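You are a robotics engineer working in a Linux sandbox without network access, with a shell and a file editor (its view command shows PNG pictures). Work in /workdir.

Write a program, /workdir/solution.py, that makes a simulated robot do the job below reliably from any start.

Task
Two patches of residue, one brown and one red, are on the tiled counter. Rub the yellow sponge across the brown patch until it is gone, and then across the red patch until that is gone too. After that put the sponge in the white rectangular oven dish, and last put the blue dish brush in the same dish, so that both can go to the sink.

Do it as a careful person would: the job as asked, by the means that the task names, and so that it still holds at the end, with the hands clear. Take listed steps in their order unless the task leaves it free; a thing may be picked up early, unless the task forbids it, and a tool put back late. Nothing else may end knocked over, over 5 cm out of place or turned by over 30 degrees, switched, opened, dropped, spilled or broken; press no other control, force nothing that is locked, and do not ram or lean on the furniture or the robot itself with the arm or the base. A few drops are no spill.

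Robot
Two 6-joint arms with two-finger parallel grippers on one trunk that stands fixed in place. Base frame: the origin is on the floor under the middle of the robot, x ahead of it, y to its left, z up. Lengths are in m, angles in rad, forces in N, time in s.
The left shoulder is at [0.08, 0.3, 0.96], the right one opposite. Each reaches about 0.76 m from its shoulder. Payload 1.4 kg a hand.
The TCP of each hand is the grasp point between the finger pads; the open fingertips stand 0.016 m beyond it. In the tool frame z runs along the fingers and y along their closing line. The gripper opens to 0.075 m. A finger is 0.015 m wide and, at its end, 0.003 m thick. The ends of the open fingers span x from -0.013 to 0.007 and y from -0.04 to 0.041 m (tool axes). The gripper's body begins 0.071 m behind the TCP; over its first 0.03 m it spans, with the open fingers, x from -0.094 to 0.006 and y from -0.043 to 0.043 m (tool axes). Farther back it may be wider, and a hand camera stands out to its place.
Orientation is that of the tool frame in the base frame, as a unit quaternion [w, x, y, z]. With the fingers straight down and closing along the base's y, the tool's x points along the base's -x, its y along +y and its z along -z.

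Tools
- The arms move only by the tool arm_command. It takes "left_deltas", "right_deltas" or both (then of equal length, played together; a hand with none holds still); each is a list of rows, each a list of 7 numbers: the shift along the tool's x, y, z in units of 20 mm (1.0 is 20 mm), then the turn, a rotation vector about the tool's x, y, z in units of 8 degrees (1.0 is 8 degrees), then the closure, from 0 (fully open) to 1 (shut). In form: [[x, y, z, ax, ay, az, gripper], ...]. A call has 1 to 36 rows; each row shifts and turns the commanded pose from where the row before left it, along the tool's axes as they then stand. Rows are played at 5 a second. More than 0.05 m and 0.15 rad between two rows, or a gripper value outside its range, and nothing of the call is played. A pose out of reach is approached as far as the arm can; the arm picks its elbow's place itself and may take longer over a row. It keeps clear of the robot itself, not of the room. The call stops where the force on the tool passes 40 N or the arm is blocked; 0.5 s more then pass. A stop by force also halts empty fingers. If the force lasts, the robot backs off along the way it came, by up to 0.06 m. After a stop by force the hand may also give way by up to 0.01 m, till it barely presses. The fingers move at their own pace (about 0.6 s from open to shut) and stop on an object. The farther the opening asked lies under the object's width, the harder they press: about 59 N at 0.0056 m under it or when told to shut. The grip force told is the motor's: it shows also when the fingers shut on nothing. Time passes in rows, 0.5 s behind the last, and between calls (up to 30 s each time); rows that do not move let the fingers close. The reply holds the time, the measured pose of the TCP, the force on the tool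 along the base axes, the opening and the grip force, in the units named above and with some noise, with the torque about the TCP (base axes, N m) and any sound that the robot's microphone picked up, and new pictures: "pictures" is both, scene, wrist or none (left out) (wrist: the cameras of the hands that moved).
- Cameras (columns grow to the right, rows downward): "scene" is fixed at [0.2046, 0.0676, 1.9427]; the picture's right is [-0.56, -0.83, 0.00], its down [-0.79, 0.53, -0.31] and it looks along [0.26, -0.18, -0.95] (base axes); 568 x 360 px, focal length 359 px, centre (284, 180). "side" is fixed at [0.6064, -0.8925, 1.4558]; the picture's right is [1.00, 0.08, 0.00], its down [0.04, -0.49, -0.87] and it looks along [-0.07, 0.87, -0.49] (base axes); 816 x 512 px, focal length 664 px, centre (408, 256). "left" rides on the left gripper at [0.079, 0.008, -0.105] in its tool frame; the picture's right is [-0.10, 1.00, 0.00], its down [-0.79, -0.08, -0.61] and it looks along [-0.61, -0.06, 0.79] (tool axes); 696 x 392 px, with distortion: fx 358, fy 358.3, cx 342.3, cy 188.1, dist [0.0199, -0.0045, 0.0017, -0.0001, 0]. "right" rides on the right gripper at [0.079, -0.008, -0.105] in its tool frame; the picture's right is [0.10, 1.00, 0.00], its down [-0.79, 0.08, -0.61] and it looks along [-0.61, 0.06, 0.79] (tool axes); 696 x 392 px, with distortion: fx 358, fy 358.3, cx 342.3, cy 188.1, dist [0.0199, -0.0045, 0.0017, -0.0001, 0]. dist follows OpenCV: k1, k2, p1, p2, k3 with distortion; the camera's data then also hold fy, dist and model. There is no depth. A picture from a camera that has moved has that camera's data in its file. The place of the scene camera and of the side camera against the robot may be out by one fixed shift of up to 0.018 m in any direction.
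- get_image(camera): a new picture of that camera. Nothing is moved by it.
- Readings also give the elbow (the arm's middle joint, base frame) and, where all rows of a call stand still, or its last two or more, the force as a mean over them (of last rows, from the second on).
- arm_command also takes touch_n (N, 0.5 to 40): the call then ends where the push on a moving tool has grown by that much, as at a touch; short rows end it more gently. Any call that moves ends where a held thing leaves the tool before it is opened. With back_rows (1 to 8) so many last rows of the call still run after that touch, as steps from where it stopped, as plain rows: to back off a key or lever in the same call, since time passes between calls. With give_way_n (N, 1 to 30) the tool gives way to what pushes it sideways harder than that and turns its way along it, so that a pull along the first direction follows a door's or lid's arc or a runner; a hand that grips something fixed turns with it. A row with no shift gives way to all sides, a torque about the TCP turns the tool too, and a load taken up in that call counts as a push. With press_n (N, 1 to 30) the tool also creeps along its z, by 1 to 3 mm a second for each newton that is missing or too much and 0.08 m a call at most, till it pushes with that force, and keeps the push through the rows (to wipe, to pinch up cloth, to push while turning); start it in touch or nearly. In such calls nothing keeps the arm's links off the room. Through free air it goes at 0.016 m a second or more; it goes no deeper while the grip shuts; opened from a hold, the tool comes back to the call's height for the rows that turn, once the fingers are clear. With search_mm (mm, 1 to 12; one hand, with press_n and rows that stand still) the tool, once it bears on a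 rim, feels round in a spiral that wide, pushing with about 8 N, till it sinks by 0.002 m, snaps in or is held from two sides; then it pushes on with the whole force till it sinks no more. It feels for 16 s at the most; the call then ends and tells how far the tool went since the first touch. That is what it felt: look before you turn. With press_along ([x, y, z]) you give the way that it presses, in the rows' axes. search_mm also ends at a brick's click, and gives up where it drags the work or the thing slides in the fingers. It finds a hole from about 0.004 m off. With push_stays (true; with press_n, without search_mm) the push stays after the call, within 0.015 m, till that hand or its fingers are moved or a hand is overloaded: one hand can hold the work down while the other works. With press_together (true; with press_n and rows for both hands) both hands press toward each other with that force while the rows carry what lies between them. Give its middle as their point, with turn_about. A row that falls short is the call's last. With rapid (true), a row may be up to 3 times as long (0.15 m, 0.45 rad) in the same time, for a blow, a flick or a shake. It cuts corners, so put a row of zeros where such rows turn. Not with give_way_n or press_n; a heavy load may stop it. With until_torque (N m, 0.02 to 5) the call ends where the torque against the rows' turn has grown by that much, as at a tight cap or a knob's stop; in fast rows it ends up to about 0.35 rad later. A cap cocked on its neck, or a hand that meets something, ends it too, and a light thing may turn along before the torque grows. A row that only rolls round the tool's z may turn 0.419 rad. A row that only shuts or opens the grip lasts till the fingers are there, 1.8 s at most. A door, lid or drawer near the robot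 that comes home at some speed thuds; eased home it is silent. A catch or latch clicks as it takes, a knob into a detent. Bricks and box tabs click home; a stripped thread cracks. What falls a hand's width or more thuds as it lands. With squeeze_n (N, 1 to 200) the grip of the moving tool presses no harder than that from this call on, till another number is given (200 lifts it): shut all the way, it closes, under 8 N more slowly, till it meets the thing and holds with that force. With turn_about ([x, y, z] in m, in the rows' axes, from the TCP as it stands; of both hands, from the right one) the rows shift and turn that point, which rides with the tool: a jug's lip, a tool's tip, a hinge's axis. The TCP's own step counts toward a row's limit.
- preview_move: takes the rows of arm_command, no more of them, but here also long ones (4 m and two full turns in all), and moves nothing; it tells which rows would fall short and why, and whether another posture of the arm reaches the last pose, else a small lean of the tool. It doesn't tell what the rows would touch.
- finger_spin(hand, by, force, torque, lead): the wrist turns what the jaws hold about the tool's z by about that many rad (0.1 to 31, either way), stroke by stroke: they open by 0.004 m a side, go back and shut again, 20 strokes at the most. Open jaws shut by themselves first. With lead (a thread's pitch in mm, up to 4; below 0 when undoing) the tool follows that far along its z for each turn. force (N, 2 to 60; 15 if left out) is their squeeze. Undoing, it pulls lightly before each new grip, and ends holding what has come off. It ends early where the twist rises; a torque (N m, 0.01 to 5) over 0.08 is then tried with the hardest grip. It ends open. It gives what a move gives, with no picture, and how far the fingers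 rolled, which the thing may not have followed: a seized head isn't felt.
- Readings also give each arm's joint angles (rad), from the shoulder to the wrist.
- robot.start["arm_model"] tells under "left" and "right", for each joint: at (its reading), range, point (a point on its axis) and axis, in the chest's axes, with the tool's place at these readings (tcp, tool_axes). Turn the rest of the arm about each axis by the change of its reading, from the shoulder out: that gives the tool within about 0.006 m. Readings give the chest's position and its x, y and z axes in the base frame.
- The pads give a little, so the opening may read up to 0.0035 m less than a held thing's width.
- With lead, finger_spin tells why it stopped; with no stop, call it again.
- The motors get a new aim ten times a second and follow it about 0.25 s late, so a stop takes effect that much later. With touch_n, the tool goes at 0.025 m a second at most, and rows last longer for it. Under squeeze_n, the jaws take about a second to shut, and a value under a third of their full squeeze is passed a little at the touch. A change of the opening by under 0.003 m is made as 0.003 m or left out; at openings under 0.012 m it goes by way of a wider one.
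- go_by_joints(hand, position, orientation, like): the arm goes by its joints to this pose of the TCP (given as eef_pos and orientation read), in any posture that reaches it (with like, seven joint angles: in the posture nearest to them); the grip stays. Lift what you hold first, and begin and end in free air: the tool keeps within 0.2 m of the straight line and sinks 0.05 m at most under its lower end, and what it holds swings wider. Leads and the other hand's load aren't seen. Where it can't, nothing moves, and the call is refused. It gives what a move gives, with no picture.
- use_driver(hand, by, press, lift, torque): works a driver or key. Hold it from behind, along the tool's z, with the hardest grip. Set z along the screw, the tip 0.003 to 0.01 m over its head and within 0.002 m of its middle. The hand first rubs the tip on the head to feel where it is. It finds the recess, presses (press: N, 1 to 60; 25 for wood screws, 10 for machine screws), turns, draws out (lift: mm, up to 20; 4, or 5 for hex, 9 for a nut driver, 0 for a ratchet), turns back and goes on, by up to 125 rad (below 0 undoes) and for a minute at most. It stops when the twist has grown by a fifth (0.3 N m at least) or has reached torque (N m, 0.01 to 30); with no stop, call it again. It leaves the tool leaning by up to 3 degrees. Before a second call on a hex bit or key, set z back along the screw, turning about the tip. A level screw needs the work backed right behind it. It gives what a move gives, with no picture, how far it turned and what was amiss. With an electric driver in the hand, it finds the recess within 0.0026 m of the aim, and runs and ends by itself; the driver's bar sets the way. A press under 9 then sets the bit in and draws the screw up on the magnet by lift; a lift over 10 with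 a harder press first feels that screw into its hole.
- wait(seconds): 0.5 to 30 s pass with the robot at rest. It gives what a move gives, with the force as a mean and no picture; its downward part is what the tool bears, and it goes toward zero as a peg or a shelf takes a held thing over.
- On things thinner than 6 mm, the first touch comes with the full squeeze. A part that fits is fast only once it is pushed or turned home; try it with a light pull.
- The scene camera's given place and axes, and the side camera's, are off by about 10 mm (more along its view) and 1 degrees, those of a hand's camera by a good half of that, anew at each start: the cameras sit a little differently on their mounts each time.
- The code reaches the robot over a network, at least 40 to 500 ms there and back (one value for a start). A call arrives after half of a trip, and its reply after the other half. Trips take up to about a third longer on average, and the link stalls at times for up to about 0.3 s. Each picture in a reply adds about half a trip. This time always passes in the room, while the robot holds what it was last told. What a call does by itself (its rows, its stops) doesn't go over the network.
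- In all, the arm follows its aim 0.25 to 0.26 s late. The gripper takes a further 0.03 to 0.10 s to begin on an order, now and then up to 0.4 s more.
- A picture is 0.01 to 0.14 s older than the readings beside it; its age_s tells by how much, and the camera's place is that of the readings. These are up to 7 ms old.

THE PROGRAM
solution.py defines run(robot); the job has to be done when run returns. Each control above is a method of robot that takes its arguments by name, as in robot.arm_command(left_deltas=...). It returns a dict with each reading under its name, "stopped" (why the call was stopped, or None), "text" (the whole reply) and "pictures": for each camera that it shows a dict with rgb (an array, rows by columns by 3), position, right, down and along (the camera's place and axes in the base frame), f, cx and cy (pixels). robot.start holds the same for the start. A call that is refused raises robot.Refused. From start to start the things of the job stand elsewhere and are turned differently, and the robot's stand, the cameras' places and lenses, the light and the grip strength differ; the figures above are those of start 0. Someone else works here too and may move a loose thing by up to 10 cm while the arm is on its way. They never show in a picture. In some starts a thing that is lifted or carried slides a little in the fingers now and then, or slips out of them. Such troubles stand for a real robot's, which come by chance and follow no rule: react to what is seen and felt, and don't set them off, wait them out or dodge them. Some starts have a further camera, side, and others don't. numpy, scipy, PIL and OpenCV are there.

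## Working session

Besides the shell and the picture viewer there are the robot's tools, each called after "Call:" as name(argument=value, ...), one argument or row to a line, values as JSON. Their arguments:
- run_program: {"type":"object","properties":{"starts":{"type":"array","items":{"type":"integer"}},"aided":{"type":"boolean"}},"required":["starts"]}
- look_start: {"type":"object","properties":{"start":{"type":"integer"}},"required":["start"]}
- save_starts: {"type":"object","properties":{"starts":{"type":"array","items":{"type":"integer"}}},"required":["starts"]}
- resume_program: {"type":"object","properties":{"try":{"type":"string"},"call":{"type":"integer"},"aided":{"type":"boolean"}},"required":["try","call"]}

Start 0 reads:
time_s: 0.0
left_eef_pos: [0.3063, 0.3034, 1.0333]
left_orientation: [0.002, 0.0, 1.0, 0.006]
left_contact_force: [-0.3, 0.0, 0.0]
left_torque: [0.02, 0.01, 0.04]
left_opening: 0.075
left_finger_force: 0.1
left_joint angles: [-0.005, 0.084, 0.0, 1.525, 1.527, 1.583, -0.005]
left_elbow: [0.1021, 0.3, 1.2231]
right_eef_pos: [0.2365, -0.4628, 1.0342]
right_orientation: [-0.001, 0.003, 1.0, -0.004]
right_contact_force: [-1.3, 0.2, -0.1]
right_torque: [0.0, 0.01, 0.0]
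right_opening: 0.075
right_finger_force: 0.0
right_joint angles: [-0.632, 0.024, 0.0, 1.585, 1.531, 1.578, -0.627]
right_elbow: [0.0811, -0.3159, 1.2239]
chest position: [0.0001, 0.0001, 0.9601]
chest axes: [[1.0, 0.0, 0.0], [0.0, 1.0, 0.0], [0.0, 0.0, 1.0]]
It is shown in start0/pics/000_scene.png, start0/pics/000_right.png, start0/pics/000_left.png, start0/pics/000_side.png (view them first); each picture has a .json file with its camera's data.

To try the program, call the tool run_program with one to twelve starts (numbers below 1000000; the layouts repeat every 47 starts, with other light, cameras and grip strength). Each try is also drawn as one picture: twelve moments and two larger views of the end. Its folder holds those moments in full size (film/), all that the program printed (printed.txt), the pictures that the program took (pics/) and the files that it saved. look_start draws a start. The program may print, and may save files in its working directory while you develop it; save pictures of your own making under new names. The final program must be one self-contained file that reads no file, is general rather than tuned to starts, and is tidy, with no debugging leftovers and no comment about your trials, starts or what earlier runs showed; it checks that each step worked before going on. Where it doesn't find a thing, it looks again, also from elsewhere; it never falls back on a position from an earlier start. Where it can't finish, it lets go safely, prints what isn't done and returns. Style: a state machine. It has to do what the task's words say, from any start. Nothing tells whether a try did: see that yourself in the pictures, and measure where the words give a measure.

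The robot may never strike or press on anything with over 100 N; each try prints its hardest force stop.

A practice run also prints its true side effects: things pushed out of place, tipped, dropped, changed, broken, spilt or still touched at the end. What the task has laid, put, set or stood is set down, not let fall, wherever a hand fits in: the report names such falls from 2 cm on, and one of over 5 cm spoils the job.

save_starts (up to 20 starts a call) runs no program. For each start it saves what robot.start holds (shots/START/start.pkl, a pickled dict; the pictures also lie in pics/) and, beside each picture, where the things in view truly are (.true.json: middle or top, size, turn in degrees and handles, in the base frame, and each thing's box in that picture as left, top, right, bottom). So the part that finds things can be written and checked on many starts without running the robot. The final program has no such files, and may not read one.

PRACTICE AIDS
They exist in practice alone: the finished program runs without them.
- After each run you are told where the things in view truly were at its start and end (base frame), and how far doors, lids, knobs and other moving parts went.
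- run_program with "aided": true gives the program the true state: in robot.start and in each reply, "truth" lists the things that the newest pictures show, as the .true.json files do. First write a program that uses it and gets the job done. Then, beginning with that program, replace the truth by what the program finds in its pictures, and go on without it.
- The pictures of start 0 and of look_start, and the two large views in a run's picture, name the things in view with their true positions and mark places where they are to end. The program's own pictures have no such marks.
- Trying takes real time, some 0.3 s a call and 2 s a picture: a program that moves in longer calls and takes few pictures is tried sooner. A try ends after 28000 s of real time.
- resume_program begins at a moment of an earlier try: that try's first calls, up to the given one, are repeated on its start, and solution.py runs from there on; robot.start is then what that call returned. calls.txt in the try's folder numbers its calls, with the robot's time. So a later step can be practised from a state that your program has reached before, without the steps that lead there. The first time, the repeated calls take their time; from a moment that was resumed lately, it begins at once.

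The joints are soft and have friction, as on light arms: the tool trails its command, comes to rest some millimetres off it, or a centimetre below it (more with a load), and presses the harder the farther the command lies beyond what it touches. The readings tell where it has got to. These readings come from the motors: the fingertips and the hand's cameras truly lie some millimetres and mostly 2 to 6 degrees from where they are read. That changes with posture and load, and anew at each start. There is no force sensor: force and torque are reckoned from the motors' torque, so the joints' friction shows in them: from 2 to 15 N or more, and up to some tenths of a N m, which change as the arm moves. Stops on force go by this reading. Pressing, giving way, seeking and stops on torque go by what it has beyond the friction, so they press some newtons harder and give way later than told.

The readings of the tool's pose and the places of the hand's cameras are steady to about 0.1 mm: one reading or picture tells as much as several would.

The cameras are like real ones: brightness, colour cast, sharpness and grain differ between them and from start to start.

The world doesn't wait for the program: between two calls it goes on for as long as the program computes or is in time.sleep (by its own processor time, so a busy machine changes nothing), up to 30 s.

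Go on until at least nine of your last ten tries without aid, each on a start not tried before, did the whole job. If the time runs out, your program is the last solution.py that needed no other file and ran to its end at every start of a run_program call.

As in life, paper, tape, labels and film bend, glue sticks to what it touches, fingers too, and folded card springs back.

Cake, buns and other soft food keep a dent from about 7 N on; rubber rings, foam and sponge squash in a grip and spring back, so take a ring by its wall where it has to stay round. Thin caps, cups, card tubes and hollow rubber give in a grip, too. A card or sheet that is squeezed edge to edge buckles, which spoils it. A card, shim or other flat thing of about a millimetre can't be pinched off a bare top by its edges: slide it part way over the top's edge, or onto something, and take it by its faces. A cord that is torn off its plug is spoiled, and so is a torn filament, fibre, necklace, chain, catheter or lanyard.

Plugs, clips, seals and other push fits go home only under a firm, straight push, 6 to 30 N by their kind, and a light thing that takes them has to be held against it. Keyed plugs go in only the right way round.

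```bash
cd /workdir; ls -laR . | head -50; cat start0/pics/*.json; nproc; python3 -c "import cv2, numpy, scipy; print(cv2.__version__, numpy.__version__, scipy.__version__)"
```

```text
.:
total 16
drwxr-xr-x  4 agent agent 4096 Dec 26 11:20 .
drwxr-xr-x 22 root  root  4096 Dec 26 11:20 ..
drwxr-xr-x  2 agent agent 4096 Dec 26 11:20 pics
drwxr-xr-x  3 agent agent 4096 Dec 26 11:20 start0

./pics:
total 8
drwxr-xr-x 2 agent agent 4096 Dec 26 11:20 .
drwxr-xr-x 4 agent agent 4096 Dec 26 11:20 ..

./start0:
total 12
drwxr-xr-x 3 agent agent 4096 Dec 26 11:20 .
drwxr-xr-x 4 agent agent 4096 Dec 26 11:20 ..
drwxr-xr-x 2 agent agent 4096 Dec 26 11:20 pics

./start0/pics:
total 1544
drwxr-xr-x 2 agent agent   4096 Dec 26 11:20 .
drwxr-xr-x 3 agent agent   4096 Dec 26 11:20 ..
-rw-r--r-- 1 agent agent    277 Jan  1  1970 000_left.json
-rw-r--r-- 1 agent agent 292812 Jan  1  1970 000_left.png
-rw-r--r-- 1 agent agent    278 Jan  1  1970 000_right.json
-rw-r--r-- 1 agent agent 404988 Jan  1  1970 000_right.png
-rw-r--r-- 1 agent agent    199 Jan  1  1970 000_scene.json
-rw-r--r-- 1 agent agent 339119 Jan  1  1970 000_scene.png
-rw-r--r-- 1 agent agent    198 Jan  1  1970 000_side.json
-rw-r--r-- 1 agent agent 514010 Jan  1  1970 000_side.png
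{"position": [0.2268, 0.3094, 1.1374], "right": [0.0963, 0.9953, 0.0135], "down": [0.7833, -0.0841, 0.616], "along": [0.6141, -0.0487, -0.7876], "f": 358.0, "cx": 342.3, "cy": 188.1, "fy": 358.3, "dist": [0.0199, -0.0045, 0.0017, -0.0001, 0], "model": "radial", "age_s": 0.024}{"position": [0.1578, -0.4698, 1.1392], "right": [-0.092, 0.9957, -0.0061], "down": [0.7884, 0.0766, 0.6103], "along": [0.6083, 0.0514, -0.7921], "f": 358.0, "cx": 342.3, "cy": 188.1, "fy": 358.3, "dist": [0.0199, -0.0045, 0.0017, -0.0001, 0], "model": "radial", "age_s": 0.042}{"position": [0.2046, 0.0676, 1.9427], "right": [-0.5614, -0.8275, 0.0], "down": [-0.7857, 0.5331, -0.3137], "along": [0.2596, -0.1761, -0.9495], "f": 359.0, "cx": 284.0, "cy": 180.0, "age_s": 0.023}{"position": [0.6064, -0.8925, 1.4558], "right": [0.9966, 0.0826, 0.0], "down": [0.0407, -0.4907, -0.8704], "along": [-0.0719, 0.8674, -0.4924], "f": 663.6, "cx": 408.0, "cy": 256.0, "age_s": 0.044}2
4.12.0 2.3.5 1.16.1
```

View /workdir/start0/pics/000_scene.png

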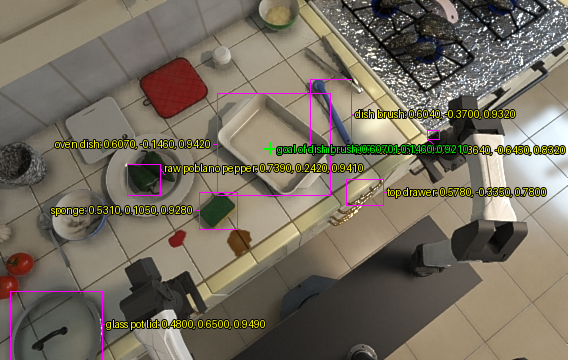

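View /workdir/start0/pics/000_side.png

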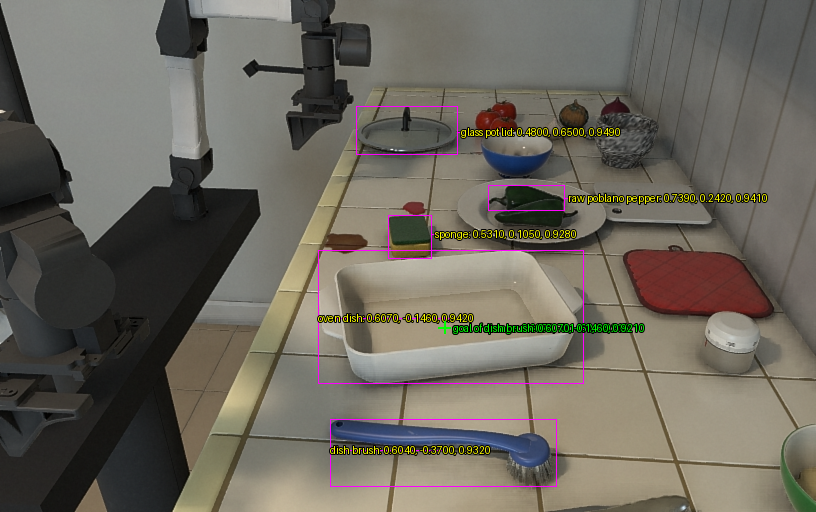

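View /workdir/start0/pics/000_left.png

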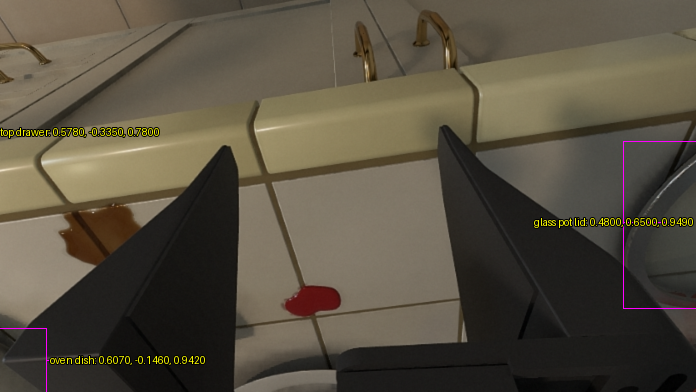

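View /workdir/start0/pics/000_right.png

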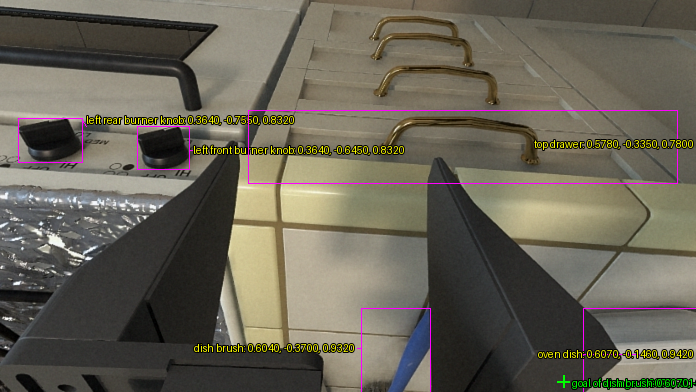

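Call:
save_starts(
  starts=[0,1,2,3,4,5,6,7,8,9,10,11,12,13,14,15,16,17,18,19],
)

```text
shots/0: start.pkl, pics/000_scene.true.json, pics/000_right.true.json, pics/000_left.true.json, pics/000_side.true.json
shots/1: start.pkl, pics/000_scene.true.json, pics/000_right.true.json, pics/000_left.true.json, pics/000_side.true.json
shots/2: start.pkl, pics/000_scene.true.json, pics/000_right.true.json, pics/000_left.true.json, pics/000_side.true.json
shots/3: start.pkl, pics/000_scene.true.json, pics/000_right.true.json, pics/000_left.true.json, pics/000_side.true.json
shots/4: start.pkl, pics/000_scene.true.json, pics/000_right.true.json, pics/000_left.true.json, pics/000_side.true.json
shots/5: start.pkl, pics/000_scene.true.json, pics/000_right.true.json, pics/000_left.true.json, pics/000_side.true.json
shots/6: start.pkl, pics/000_scene.true.json, pics/000_right.true.json, pics/000_left.true.json, pics/000_side.true.json
shots/7: start.pkl, pics/000_scene.true.json, pics/000_right.true.json, pics/000_left.true.json, pics/000_side.true.json
shots/8: start.pkl, pics/000_scene.true.json, pics/000_right.true.json, pics/000_left.true.json, pics/000_side.true.json
shots/9: start.pkl, pics/000_scene.true.json, pics/000_right.true.json, pics/000_left.true.json, pics/000_side.true.json
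shots/10: start.pkl, pics/000_scene.true.json, pics/000_right.true.json, pics/000_left.true.json, pics/000_side.true.json
shots/11: start.pkl, pics/000_scene.true.json, pics/000_right.true.json, pics/000_left.true.json, pics/000_side.true.json
shots/12: start.pkl, pics/000_scene.true.json, pics/000_right.true.json, pics/000_left.true.json, pics/000_side.true.json
shots/13: start.pkl, pics/000_scene.true.json, pics/000_right.true.json, pics/000_left.true.json, pics/000_side.true.json
shots/14: start.pkl, pics/000_scene.true.json, pics/000_right.true.json, pics/000_left.true.json, pics/000_side.true.json
shots/15: start.pkl, pics/000_scene.true.json, pics/000_right.true.json, pics/000_left.true.json, pics/000_side.true.json
shots/16: start.pkl, pics/000_scene.true.json, pics/000_right.true.json, pics/000_left.true.json, pics/000_side.true.json
shots/17: start.pkl, pics/000_scene.true.json, pics/000_right.true.json, pics/000_left.true.json, pics/000_side.true.json
shots/18: start.pkl, pics/000_scene.true.json, pics/000_right.true.json, pics/000_left.true.json, pics/000_side.true.json
shots/19: start.pkl, pics/000_scene.true.json, pics/000_right.true.json, pics/000_left.true.json, pics/000_side.true.json
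```

```bash
cd /workdir; ls -R shots/0 shots/1; cat shots/0/pics/000_scene.true.json; echo; cat shots/0/pics/000_side.true.json; echo; python3 -c "
import pickle
d=pickle.load(open('shots/0/start.pkl','rb'))
for k,v in d.items():
    if k=='pictures':
        for c,p in v.items(): print(c,{a:(b if a!='rgb' else b.shape) for a,b in p.items()})
    else: print(k,repr(v))
"
```

```text
shots/0:
pics
start.pkl

shots/0/pics:
000_left.json
000_left.png
000_left.true.json
000_right.json
000_right.png
000_right.true.json
000_scene.json
000_scene.png
000_scene.true.json
000_side.json
000_side.png
000_side.true.json

shots/1:
pics
start.pkl

shots/1/pics:
000_left.json
000_left.png
000_left.true.json
000_right.json
000_right.png
000_right.true.json
000_scene.json
000_scene.png
000_scene.true.json
000_side.json
000_side.png
000_side.true.json
{"time_s": 0.0, "things": [{"name": "sponge", "centre": [0.531, 0.105, 0.928], "corners": [[0.569, 0.067, 0.929], [0.552, 0.155, 0.941], [0.493, 0.143, 0.929], [0.51, 0.055, 0.915]], "top_z": 0.944, "box": [199, 192, 237, 229]}, {"name": "oven dish", "centre": [0.607, -0.146, 0.942], "size": [0.35, 0.22, 0.06], "yaw": -165.0, "tilt": 0, "foot_top_z": [0.912, 0.972], "handles": [[0.769, -0.104, 0.968], [0.445, -0.188, 0.968]], "box": [217, 93, 330, 195]}, {"name": "dish brush", "centre": [0.604, -0.37, 0.932], "size": [0.25, 0.05, 0.039], "yaw": -10.0, "tilt": 0, "foot_top_z": [0.912, 0.951], "handles": [[0.54, -0.359, 0.925]], "box": [310, 79, 351, 146]}, {"name": "left front burner knob", "centre": [0.364, -0.645, 0.832], "handles": [[0.354, -0.645, 0.832]], "moves": "turns", "axis": [-1.0, 0.0, 0.0], "pivot": [0.377, -0.645, 0.832], "now": 128.0, "shut_open": [0.0, 170.0], "box": [427, 130, 439, 139]}, {"name": "left rear burner knob", "centre":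 [0.364, -0.755, 0.832], "handles": [[0.354, -0.755, 0.832]], "moves": "turns", "axis": [-1.0, 0.0, 0.0], "pivot": [0.377, -0.755, 0.832], "now": 128.0, "shut_open": [0.0, 170.0]}, {"name": "glass pot lid", "centre": [0.48, 0.65, 0.949], "size": [0.243, 0.243, 0.073], "yaw": -90.0, "tilt": 0, "foot_top_z": [0.912, 0.985], "handles": [[0.48, 0.65, 0.976]], "box": [10, 291, 102, 360]}, {"name": "top drawer", "centre": [0.578, -0.335, 0.78], "handles": [[0.33, -0.335, 0.797]], "moves": "slides", "axis": [-1.0, 0.0, 0.0], "now": 0.0, "shut_open": [0.0, 0.475], "box": [346, 179, 383, 205]}, {"name": "raw poblano pepper", "centre": [0.739, 0.242, 0.941], "size": [0.15, 0.062, 0.048], "yaw": 11.0, "tilt": 11, "foot_top_z": [0.91, 0.973], "box": [127, 164, 160, 195]}]}
{"time_s": 0.0, "things": [{"name": "sponge", "centre": [0.531, 0.105, 0.928], "corners": [[0.569, 0.067, 0.929], [0.552, 0.155, 0.941], [0.493, 0.143, 0.929], [0.51, 0.055, 0.915]], "top_z": 0.944, "box": [388, 215, 431, 258]}, {"name": "oven dish", "centre": [0.607, -0.146, 0.942], "size": [0.35, 0.22, 0.06], "yaw": -165.0, "tilt": 0, "foot_top_z": [0.912, 0.972], "handles": [[0.769, -0.104, 0.968], [0.445, -0.188, 0.968]], "box": [318, 250, 583, 383]}, {"name": "dish brush", "centre": [0.604, -0.37, 0.932], "size": [0.25, 0.05, 0.039], "yaw": -10.0, "tilt": 0, "foot_top_z": [0.912, 0.951], "handles": [[0.54, -0.359, 0.925]], "box": [330, 419, 556, 486]}, {"name": "left front burner knob", "centre": [0.364, -0.645, 0.832], "handles": [[0.354, -0.645, 0.832]], "moves": "turns", "axis": [-1.0, 0.0, 0.0], "pivot": [0.377, -0.645, 0.832], "now": 128.0, "shut_open": [0.0, 170.0]}, {"name": "left rear burner knob", "centre": [0.364, -0.755, 0.832], "handles": [[0.354, -0.755, 0.832]], "moves": "turns", "axis": [-1.0,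 0.0, 0.0], "pivot": [0.377, -0.755, 0.832], "now": 128.0, "shut_open": [0.0, 170.0]}, {"name": "glass pot lid", "centre": [0.48, 0.65, 0.949], "size": [0.243, 0.243, 0.073], "yaw": -90.0, "tilt": 0, "foot_top_z": [0.912, 0.985], "handles": [[0.48, 0.65, 0.976]], "box": [356, 106, 457, 154]}, {"name": "top drawer", "centre": [0.578, -0.335, 0.78], "handles": [[0.33, -0.335, 0.797]], "moves": "slides", "axis": [-1.0, 0.0, 0.0], "now": 0.0, "shut_open": [0.0, 0.475]}, {"name": "raw poblano pepper", "centre": [0.739, 0.242, 0.941], "size": [0.15, 0.062, 0.048], "yaw": 11.0, "tilt": 11, "foot_top_z": [0.91, 0.973], "box": [488, 185, 564, 210]}]}
stopped None
text 'time_s: 0.0\nleft_eef_pos: [0.3063, 0.3034, 1.0333]\nleft_orientation: [0.002, 0.0, 1.0, 0.006]\nleft_contact_force: [-0.3, 0.0, 0.0]\nleft_torque: [0.02, 0.01, 0.04]\nleft_opening: 0.075\nleft_finger_force: 0.1\nleft_joint angles: [-0.005, 0.084, 0.0, 1.525, 1.527, 1.583, -0.005]\nleft_elbow: [0.1021, 0.3, 1.2231]\nright_eef_pos: [0.2365, -0.4628, 1.0342]\nright_orientation: [-0.001, 0.003, 1.0, -0.004]\nright_contact_force: [-1.3, 0.2, -0.1]\nright_torque: [0.0, 0.01, 0.0]\nright_opening: 0.075\nright_finger_force: 0.0\nright_joint angles: [-0.632, 0.024, 0.0, 1.585, 1.531, 1.578, -0.627]\nright_elbow: [0.0811, -0.3159, 1.2239]\nchest position: [0.0001, 0.0001, 0.9601]\nchest axes: [[1.0, 0.0, 0.0], [0.0, 1.0, 0.0], [0.0, 0.0, 1.0]]'
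time_s 0.0
left_eef_pos [0.3063, 0.3034, 1.0333]
left_orientation [0.002, 0.0, 1.0, 0.006]
left_contact_force [-0.3, 0.0, 0.0]
left_torque [0.02, 0.01, 0.04]
left_opening 0.075
left_finger_force 0.1
left_joint angles [-0.005, 0.084, 0.0, 1.525, 1.527, 1.583, -0.005]
left_elbow [0.1021, 0.3, 1.2231]
right_eef_pos [0.2365, -0.4628, 1.0342]
right_orientation [-0.001, 0.003, 1.0, -0.004]
right_contact_force [-1.3, 0.2, -0.1]
right_torque [0.0, 0.01, 0.0]
right_opening 0.075
right_finger_force 0.0
right_joint angles [-0.632, 0.024, 0.0, 1.585, 1.531, 1.578, -0.627]
right_elbow [0.0811, -0.3159, 1.2239]
chest position [0.0001, 0.0001, 0.9601]
chest axes [[1.0, 0.0, 0.0], [0.0, 1.0, 0.0], [0.0, 0.0, 1.0]]
scene {'position': array([0.2046, 0.0676, 1.9427]), 'right': array([-0.5614, -0.8275,  0.    ]), 'down': array([-0.7857,  0.5331, -0.3137]), 'along': array([ 0.2596, -0.1761, -0.9495]), 'f': 359.0, 'cx': 284.0, 'cy': 180.0, 'age_s': 0.023, 'rgb': (360, 568, 3)}
right {'position': array([ 0.1578, -0.4698,  1.1392]), 'right': array([-0.092 ,  0.9957, -0.0061]), 'down': array([0.7884, 0.0766, 0.6103]), 'along': array([ 0.6083,  0.0514, -0.7921]), 'f': 358.0, 'cx': 342.3, 'cy': 188.1, 'fy': 358.3, 'dist': array([ 0.0199, -0.0045,  0.0017, -0.0001,  0.    ]), 'model': 'radial', 'age_s': 0.042, 'rgb': (392, 696, 3)}
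left {'position': array([0.2268, 0.3094, 1.1374]), 'right': array([0.0963, 0.9953, 0.0135]), 'down': array([ 0.7833, -0.0841,  0.616 ]), 'along': array([ 0.6141, -0.0487, -0.7876]), 'f': 358.0, 'cx': 342.3, 'cy': 188.1, 'fy': 358.3, 'dist': array([ 0.0199, -0.0045,  0.0017, -0.0001,  0.    ]), 'model': 'radial', 'age_s': 0.024, 'rgb': (392, 696, 3)}
side {'position': array([ 0.6064, -0.8925,  1.4558]), 'right': array([0.9966, 0.0826, 0.    ]), 'down': array([ 0.0407, -0.4907, -0.8704]), 'along': array([-0.0719,  0.8674, -0.4924]), 'f': 663.6, 'cx': 408.0, 'cy': 256.0, 'age_s': 0.044, 'rgb': (512, 816, 3)}
arm_model {'left': {'at': [-0.00524, 0.0829, 0.0, 1.52542, 1.52751, 1.58319, -0.00471], 'range': [[-2.58309, 3.01942], [-1.53589, 2.05949], [0.0, 0.0], [0.03491, 3.05433], [-1.53589, 1.53589], [0.03491, 3.10669], [-2.05949, 2.05949]], 'point': [[0.06, 0.3, -0.0409], [0.08, 0.3001, 0.0], [0.08, 0.3001, 0.0], [0.1019, 0.3002, 0.2631], [0.3489, 0.3015, 0.3138], [0.3889, 0.3017, 0.2401], [0.3496, 0.3019, 0.2045]], 'axis': [[0.0, 0.0, -1.0], [-0.0052, 1.0, 0.0], [0.0, 0.0, 0.0], [-0.0052, 1.0, 0.0], [-0.0052, 1.0, 0.0], [1.0, 0.0052, 0.0057], [-0.0056, -0.0125, 0.9999]], 'slides': [False, False, False, False, False, False, False], 'tcp': [0.3063, 0.3035, 0.0733], 'tool_axes': [[-1.0, -0.0005, -0.0056], [-0.0005, 0.9999, 0.0125], [0.0056, 0.0125, -0.9999]]}, 'right': {'at': [-0.63216, 0.02443, 0.0, 1.58476, 1.53013, 1.5776, -0.62588], 'range': [[-2.58309, 3.01942], [-1.53589, 2.05949], [0.0, 0.0], [0.03491, 3.05433], [-1.53589, 1.53589], [0.03491, 3.10669], [-2.05949, 2.05949]], 'point': [[0.06, -0.3, -0.0409], [0.0762, -0.3118, 0.0], [0.0762, -0.3118, 0.0], [0.0814, -0.3156, 0.2639], [0.2808, -0.4616, 0.3145], [0.3127, -0.4851, 0.2405], [0.2808, -0.462, 0.2052]], 'axis': [[0.0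, 0.0, 1.0], [0.5908, 0.8068, 0.0], [0.0, 0.0, 0.0], [0.5908, 0.8068, 0.0], [0.5908, 0.8068, 0.0], [-0.8068, 0.5908, -0.0022], [-0.0023, -0.0068, -1.0]], 'slides': [False, False, False, False, False, False, False], 'tcp': [0.2365, -0.4626, 0.0743], 'tool_axes': [[-1.0, 0.0062, 0.0022], [0.0062, 1.0, -0.0068], [-0.0023, -0.0068, -1.0]]}}
```

```bash
cd /workdir; cat > mont.py <<'E'
import sys,cv2,numpy as np
def mont(ims,cols,scale=1.0,labels=None):
    h=max(i.shape[0] for i in ims); w=max(i.shape[1] for i in ims)
    rows=(len(ims)+cols-1)//cols
    M=np.zeros((rows*h,cols*w,3),np.uint8)
    for k,i in enumerate(ims):
        i=i.copy()
        if labels: cv2.putText(i,str(labels[k]),(5,20),0,0.7,(0,255,255),2)
        M[(k//cols)*h:(k//cols)*h+i.shape[0],(k%cols)*w:(k%cols)*w+i.shape[1]]=i
    if scale!=1: M=cv2.resize(M,None,fx=scale,fy=scale,interpolation=cv2.INTER_AREA if scale<1 else cv2.INTER_CUBIC)
    return M
if __name__=='__main__':
    out=sys.argv[1]; cols=int(sys.argv[2]); sc=float(sys.argv[3]); fs=sys.argv[4:]
    cv2.imwrite(out,mont([cv2.imread(f) for f in fs],cols,sc,[f.replace('shots/','').replace('pics/','').replace('.png','')[-24:] for f in fs]))
E
mkdir -p v; python3 mont.py v/a.png 3 1 shots/{0..8}/pics/000_scene.png;  python3 mont.py v/b.png 3 1 shots/{9..19}/pics/000_scene.png
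python3 - <<'E'
import json,pickle,numpy as np
for s in range(20):
    d=pickle.load(open(f'shots/{s}/start.pkl','rb'))
    t=json.load(open(f'shots/{s}/pics/000_scene.true.json'))['things']
    print(s,list(d['pictures']),d['left_eef_pos'],d['right_eef_pos'],d['chest position'],d['pictures']['scene']['position'],d['pictures']['scene']['f'],d['pictures']['scene']['rgb'].shape)
    for x in t:
        if x['name'] in('sponge','oven dish','dish brush'): print('    ',x['name'],x['centre'],x.get('size'),x.get('yaw'),x.get('foot_top_z'),x.get('corners'),x.get('top_z'))
    print('    ',[x['name'] for x in t])
E
```

```text
0 ['scene', 'right', 'left', 'side'] [0.3063, 0.3034, 1.0333] [0.2365, -0.4628, 1.0342] [0.0001, 0.0001, 0.9601] [0.2046 0.0676 1.9427] 359.0 (360, 568, 3)
     sponge [0.531, 0.105, 0.928] None None None [[0.569, 0.067, 0.929], [0.552, 0.155, 0.941], [0.493, 0.143, 0.929], [0.51, 0.055, 0.915]] 0.944
     oven dish [0.607, -0.146, 0.942] [0.35, 0.22, 0.06] -165.0 [0.912, 0.972] None None
     dish brush [0.604, -0.37, 0.932] [0.25, 0.05, 0.039] -10.0 [0.912, 0.951] None None
     ['sponge', 'oven dish', 'dish brush', 'left front burner knob', 'left rear burner knob', 'glass pot lid', 'top drawer', 'raw poblano pepper']
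1 ['scene', 'right', 'left', 'side'] [0.3021, 0.2982, 0.8881] [0.3063, -0.2982, 0.8845] [0.0, -0.0001, 0.96] [0.131  0.0998 2.2414] 494.5 (360, 568, 3)
     sponge [0.587, 0.095, 0.928] None None None [[0.638, 0.112, 0.929], [0.552, 0.136, 0.941], [0.536, 0.078, 0.915], [0.622, 0.054, 0.915]] 0.944
     oven dish [0.6, -0.12, 0.942] [0.35, 0.22, 0.06] 0.0 [0.912, 0.972] None None
     dish brush [0.645, -0.297, 0.932] [0.25, 0.05, 0.039] 174.0 [0.912, 0.951] None None
     ['sponge', 'oven dish', 'dish brush', 'top drawer', 'left front burner knob', 'second drawer', 'glass pot lid', 'right pan cupboard door']
2 ['scene', 'right', 'left', 'side'] [0.3028, 0.3001, 0.8862] [0.3073, -0.2993, 0.8841] [0.0001, 0.0001, 0.96] [ 0.4066 -0.0127  1.9571] 414.4 (360, 568, 3)
     sponge [0.598, 0.086, 0.928] None None None [[0.645, 0.113, 0.915], [0.555, 0.119, 0.915], [0.551, 0.059, 0.929], [0.641, 0.053, 0.941]] 0.944
     oven dish [0.604, -0.087, 0.942] [0.35, 0.22, 0.06] -175.0 [0.912, 0.972] None None
     dish brush [0.635, -0.332, 0.932] [0.25, 0.05, 0.039] -166.0 [0.912, 0.951] None None
     ['sponge', 'oven dish', 'dish brush', 'top drawer', 'left front burner knob', 'second drawer', 'glass pot lid', 'right pan cupboard door']
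3 ['scene', 'right', 'left', 'side'] [0.3066, 0.298, 0.8854] [0.2964, -0.2447, 0.8847] [-0.0001, 0.0001, 0.96] [ 0.3992 -0.1301  1.9678] 315.6 (360, 568, 3)
     sponge [0.591, 0.164, 0.928] None None None [[0.639, 0.139, 0.941], [0.632, 0.198, 0.915], [0.543, 0.189, 0.915], [0.55, 0.13, 0.915]] 0.944
     oven dish [0.612, -0.054, 0.942] [0.35, 0.22, 0.06] -172.0 [0.912, 0.972] None None
     dish brush [0.483, -0.328, 0.932] [0.25, 0.05, 0.039] 132.0 [0.912, 0.951] None None
     ['sponge', 'oven dish', 'dish brush', 'top drawer', 'left front burner knob', 'right pan cupboard door', 'second drawer']
4 ['scene', 'right', 'left', 'side'] [0.2367, 0.4627, 1.0346] [0.2388, -0.4623, 1.0345] [-0.0002, -0.0, 0.96] [ 0.1167 -0.1259  1.977 ] 492.9 (360, 568, 3)
     sponge [0.549, 0.056, 0.928] None None None [[0.589, 0.093, 0.915], [0.53, 0.107, 0.929], [0.509, 0.019, 0.941], [0.568, 0.005, 0.929]] 0.944
     oven dish [0.55, -0.12, 0.942] [0.35, 0.22, 0.06] 0.0 [0.912, 0.972] None None
     dish brush [0.549, -0.34, 0.932] [0.25, 0.05, 0.039] -174.0 [0.912, 0.951] None None
     ['sponge', 'oven dish', 'dish brush', 'left front burner knob', 'glass pot lid', 'left rear burner knob', 'top drawer']
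5 ['scene', 'right', 'left', 'side'] [0.3049, 0.2981, 0.8844] [0.3036, -0.3021, 0.8845] [0.0001, -0.0, 0.9598] [ 0.3928 -0.3779  1.9851] 359.8 (360, 568, 3)
     sponge [0.591, 0.036, 0.928] None None None [[0.641, 0.055, 0.915], [0.554, 0.075, 0.915], [0.541, 0.017, 0.929], [0.628, -0.003, 0.941]] 0.944
     oven dish [0.587, -0.162, 0.942] [0.35, 0.22, 0.06] -5.0 [0.912, 0.972] None None
     dish brush [0.55, -0.432, 0.932] [0.25, 0.05, 0.039] 93.0 [0.912, 0.951] None None
     ['sponge', 'oven dish', 'dish brush', 'top drawer', 'glass pot lid', 'second drawer', 'right pan cupboard door']
6 ['scene', 'right', 'left', 'side'] [0.3058, 0.3021, 1.0325] [0.2376, -0.4613, 1.0345] [-0.0, 0.0001, 0.96] [ 0.1698 -0.3824  2.1061] 447.5 (360, 568, 3)
     sponge [0.49, -0.405, 0.928] None None None [[0.48, -0.458, 0.915], [0.543, -0.394, 0.929], [0.5, -0.352, 0.915], [0.437, -0.416, 0.915]] 0.944
     oven dish [0.339, -0.58, 0.942] [0.35, 0.22, 0.06] -45.0 [0.912, 0.972] None None
     dish brush [0.214, -0.707, 0.932] [0.25, 0.05, 0.039] 125.0 [0.912, 0.951] None None
     ['sponge', 'oven dish', 'dish brush', 'top drawer']
7 ['scene', 'right', 'left', 'side'] [0.3061, 0.2973, 1.0333] [0.2379, -0.4616, 1.0339] [0.0002, 0.0001, 0.96] [ 0.1985 -0.0208  1.9383] 419.8 (360, 568, 3)
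     sponge [0.525, 0.166, 0.928] None None None [[0.561, 0.126, 0.929], [0.548, 0.215, 0.941], [0.489, 0.206, 0.915], [0.502, 0.117, 0.915]] 0.944
     oven dish [0.55, -0.07, 0.942] [0.35, 0.22, 0.06] 0.0 [0.912, 0.972] None None
     dish brush [0.626, -0.276, 0.932] [0.25, 0.05, 0.039] -23.0 [0.912, 0.951] None None
     ['sponge', 'oven dish', 'dish brush', 'left front burner knob', 'left rear burner knob', 'charred poblano pepper', 'raw poblano pepper']
8 ['scene', 'right', 'left', 'side'] [0.3073, 0.2976, 0.8849] [0.3082, -0.2988, 0.8849] [0.0, 0.0001, 0.96] [ 0.2329 -0.014   1.9157] 494.5 (360, 568, 3)
     sponge [0.638, 0.173, 0.928] None None None [[0.686, 0.197, 0.929], [0.634, 0.227, 0.915], [0.59, 0.149, 0.915], [0.642, 0.119, 0.915]] 0.944
     oven dish [0.679, -0.071, 0.942] [0.35, 0.22, 0.06] -5.0 [0.912, 0.972] None None
     dish brush [0.68, -0.31, 0.932] [0.25, 0.05, 0.039] -16.0 [0.912, 0.951] None None
     ['sponge', 'oven dish', 'dish brush', 'left front burner knob', 'top drawer', 'right pan cupboard door', 'second drawer']
9 ['scene', 'right', 'left', 'side'] [0.3072, 0.3003, 0.8852] [0.306, -0.3024, 0.8845] [0.0, 0.0, 0.96] [0.1788 0.0481 2.2807] 494.5 (360, 568, 3)
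     sponge [0.588, 0.047, 0.928] None None None [[0.637, 0.069, 0.915], [0.549, 0.084, 0.915], [0.539, 0.025, 0.929], [0.627, 0.01, 0.941]] 0.944
     oven dish [0.533, -0.129, 0.942] [0.35, 0.22, 0.06] -178.0 [0.912, 0.972] None None
     dish brush [0.626, -0.363, 0.932] [0.25, 0.05, 0.039] 173.0 [0.912, 0.951] None None
     ['sponge', 'oven dish', 'dish brush', 'top drawer', 'left front burner knob', 'second drawer', 'glass pot lid', 'right pan cupboard door']
10 ['scene', 'right', 'left', 'side'] [0.3061, 0.3014, 1.0321] [0.2368, -0.4629, 1.0347] [-0.0001, 0.0001, 0.9599] [ 0.2327 -0.0444  1.9635] 396.1 (360, 568, 3)
     sponge [0.533, 0.116, 0.928] None None None [[0.566, 0.074, 0.929], [0.559, 0.163, 0.915], [0.5, 0.158, 0.929], [0.507, 0.069, 0.941]] 0.944
     oven dish [0.689, -0.12, 0.942] [0.35, 0.22, 0.06] 177.0 [0.912, 0.972] None None
     dish brush [0.55, -0.353, 0.932] [0.25, 0.05, 0.039] -162.0 [0.912, 0.951] None None
     ['sponge', 'oven dish', 'dish brush', 'left front burner knob', 'left rear burner knob', 'glass pot lid', 'top drawer', 'raw poblano pepper']
11 ['scene', 'right', 'left', 'side'] [0.3085, 0.3002, 1.033] [0.236, -0.4633, 1.0348] [0.0001, 0.0001, 0.96] [ 0.1755 -0.0672  1.9344] 494.5 (360, 568, 3)
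     sponge [0.541, 0.178, 0.928] None None None [[0.575, 0.219, 0.941], [0.516, 0.226, 0.915], [0.507, 0.137, 0.915], [0.566, 0.13, 0.915]] 0.944
     oven dish [0.575, -0.082, 0.942] [0.35, 0.22, 0.06] 1.0 [0.912, 0.972] None None
     dish brush [0.565, -0.262, 0.932] [0.25, 0.05, 0.039] 8.0 [0.912, 0.951] None None
     ['sponge', 'oven dish', 'dish brush', 'left front burner knob', 'left rear burner knob', 'raw poblano pepper', 'glass pot lid']
12 ['scene', 'right', 'left', 'side'] [0.3024, 0.3021, 0.8891] [0.303, -0.2989, 0.8848] [0.0001, 0.0, 0.9601] [0.456  0.2165 1.9078] 392.0 (360, 568, 3)
     sponge [0.589, 0.115, 0.928] None None None [[0.641, 0.127, 0.915], [0.558, 0.159, 0.915], [0.537, 0.103, 0.915], [0.62, 0.071, 0.929]] 0.944
     oven dish [0.596, -0.091, 0.942] [0.35, 0.22, 0.06] 179.0 [0.912, 0.972] None None
     dish brush [0.541, -0.303, 0.932] [0.25, 0.05, 0.039] -14.0 [0.912, 0.951] None None
     ['sponge', 'oven dish', 'dish brush', 'top drawer', 'left front burner knob', 'second drawer', 'right pan cupboard door']
13 ['scene', 'right', 'left', 'side'] [0.3061, 0.2981, 0.8845] [0.3054, -0.3001, 0.8844] [0.0, 0.0, 0.9597] [ 0.3047 -0.1592  1.9424] 359.1 (360, 568, 3)
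     sponge [0.604, 0.12, 0.928] None None None [[0.638, 0.078, 0.929], [0.63, 0.167, 0.941], [0.57, 0.162, 0.929], [0.578, 0.073, 0.915]] 0.944
     oven dish [0.537, -0.1, 0.942] [0.35, 0.22, 0.06] 177.0 [0.912, 0.972] None None
     dish brush [0.498, -0.348, 0.932] [0.25, 0.05, 0.039] -148.0 [0.912, 0.951] None None
     ['sponge', 'oven dish', 'dish brush', 'top drawer', 'left front burner knob', 'second drawer', 'glass pot lid', 'right pan cupboard door']
14 ['scene', 'right', 'left', 'side'] [0.306, 0.3024, 1.0333] [0.2377, -0.4606, 1.034] [-0.0001, -0.0, 0.9598] [ 0.2199 -0.4758  2.1774] 316.9 (360, 568, 3)
     sponge [0.474, -0.431, 0.928] None None None [[0.484, -0.484, 0.941], [0.527, -0.442, 0.915], [0.463, -0.378, 0.915], [0.421, -0.421, 0.915]] 0.944
     oven dish [0.381, -0.581, 0.942] [0.35, 0.22, 0.06] -40.0 [0.912, 0.972] None None
     dish brush [0.113, -0.696, 0.932] [0.25, 0.05, 0.039] 41.0 [0.912, 0.951] None None
     ['sponge', 'oven dish', 'dish brush', 'top drawer']
15 ['scene', 'right', 'left', 'side'] [0.3074, 0.3, 0.885] [0.3058, -0.3019, 0.8843] [-0.0001, -0.0002, 0.9601] [ 0.4238 -0.3333  2.0109] 374.1 (360, 568, 3)
     sponge [0.584, 0.089, 0.928] None None None [[0.632, 0.065, 0.929], [0.625, 0.124, 0.915], [0.536, 0.113, 0.915], [0.543, 0.054, 0.915]] 0.944
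     oven dish [0.652, -0.156, 0.942] [0.35, 0.22, 0.06] -176.0 [0.912, 0.972] None None
     dish brush [0.57, -0.439, 0.932] [0.25, 0.05, 0.039] 67.0 [0.912, 0.951] None None
     ['sponge', 'oven dish', 'dish brush', 'top drawer', 'glass pot lid', 'second drawer', 'right pan cupboard door']
16 ['scene', 'right', 'left', 'side'] [0.3071, 0.2999, 0.8851] [0.3069, -0.2984, 0.884] [0.0001, 0.0001, 0.96] [ 0.2708 -0.1165  1.9439] 494.5 (360, 568, 3)
     sponge [0.634, 0.123, 0.928] None None None [[0.682, 0.098, 0.929], [0.675, 0.158, 0.915], [0.586, 0.148, 0.915], [0.593, 0.088, 0.915]] 0.944
     oven dish [0.628, -0.116, 0.942] [0.35, 0.22, 0.06] 180.0 [0.912, 0.972] None None
     dish brush [0.63, -0.334, 0.932] [0.25, 0.05, 0.039] -149.0 [0.912, 0.951] None None
     ['sponge', 'oven dish', 'dish brush', 'left front burner knob', 'top drawer', 'right pan cupboard door', 'glass pot lid', 'second drawer']
17 ['scene', 'right', 'left', 'side'] [0.3067, 0.2982, 0.8852] [0.3068, -0.3005, 0.8847] [0.0, 0.0002, 0.9599] [ 0.6227 -0.175   1.9801] 362.7 (360, 568, 3)
     sponge [0.665, 0.15, 0.928] None None None [[0.694, 0.105, 0.929], [0.696, 0.194, 0.941], [0.636, 0.195, 0.915], [0.634, 0.106, 0.915]] 0.944
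     oven dish [0.703, -0.057, 0.942] [0.35, 0.22, 0.06] 171.0 [0.912, 0.972] None None
     dish brush [0.551, -0.317, 0.932] [0.25, 0.05, 0.039] 165.0 [0.912, 0.951] None None
     ['sponge', 'oven dish', 'dish brush', 'top drawer', 'right pan cupboard door', 'left rear burner knob', 'second drawer']
18 ['scene', 'right', 'left', 'side'] [0.3029, 0.3015, 1.0319] [0.2379, -0.4611, 1.0338] [0.0002, 0.0002, 0.96] [ 0.1544 -0.2609  1.9294] 494.5 (360, 568, 3)
     sponge [0.552, 0.075, 0.928] None None None [[0.59, 0.113, 0.915], [0.531, 0.125, 0.915], [0.514, 0.037, 0.929], [0.573, 0.025, 0.915]] 0.944
     oven dish [0.55, -0.12, 0.942] [0.35, 0.22, 0.06] 0.0 [0.912, 0.972] None None
     dish brush [0.61, -0.339, 0.932] [0.25, 0.05, 0.039] 153.0 [0.912, 0.951] None None
     ['sponge', 'oven dish', 'dish brush', 'left front burner knob', 'left rear burner knob', 'glass pot lid', 'top drawer']
19 ['scene', 'right', 'left', 'side'] [0.3077, 0.2996, 0.8853] [0.3058, -0.3022, 0.8843] [-0.0001, -0.0001, 0.96] [ 0.5893 -0.2615  2.011 ] 364.4 (360, 568, 3)
     sponge [0.59, 0.075, 0.928] None None None [[0.637, 0.049, 0.915], [0.632, 0.108, 0.915], [0.543, 0.102, 0.929], [0.548, 0.042, 0.915]] 0.944
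     oven dish [0.647, -0.158, 0.942] [0.35, 0.22, 0.06] -7.0 [0.912, 0.972] None None
     dish brush [0.499, -0.422, 0.932] [0.25, 0.05, 0.039] -47.0 [0.912, 0.951] None None
     ['sponge', 'oven dish', 'dish brush', 'top drawer', 'glass pot lid', 'left front burner knob', 'second drawer', 'right pan cupboard door']
```

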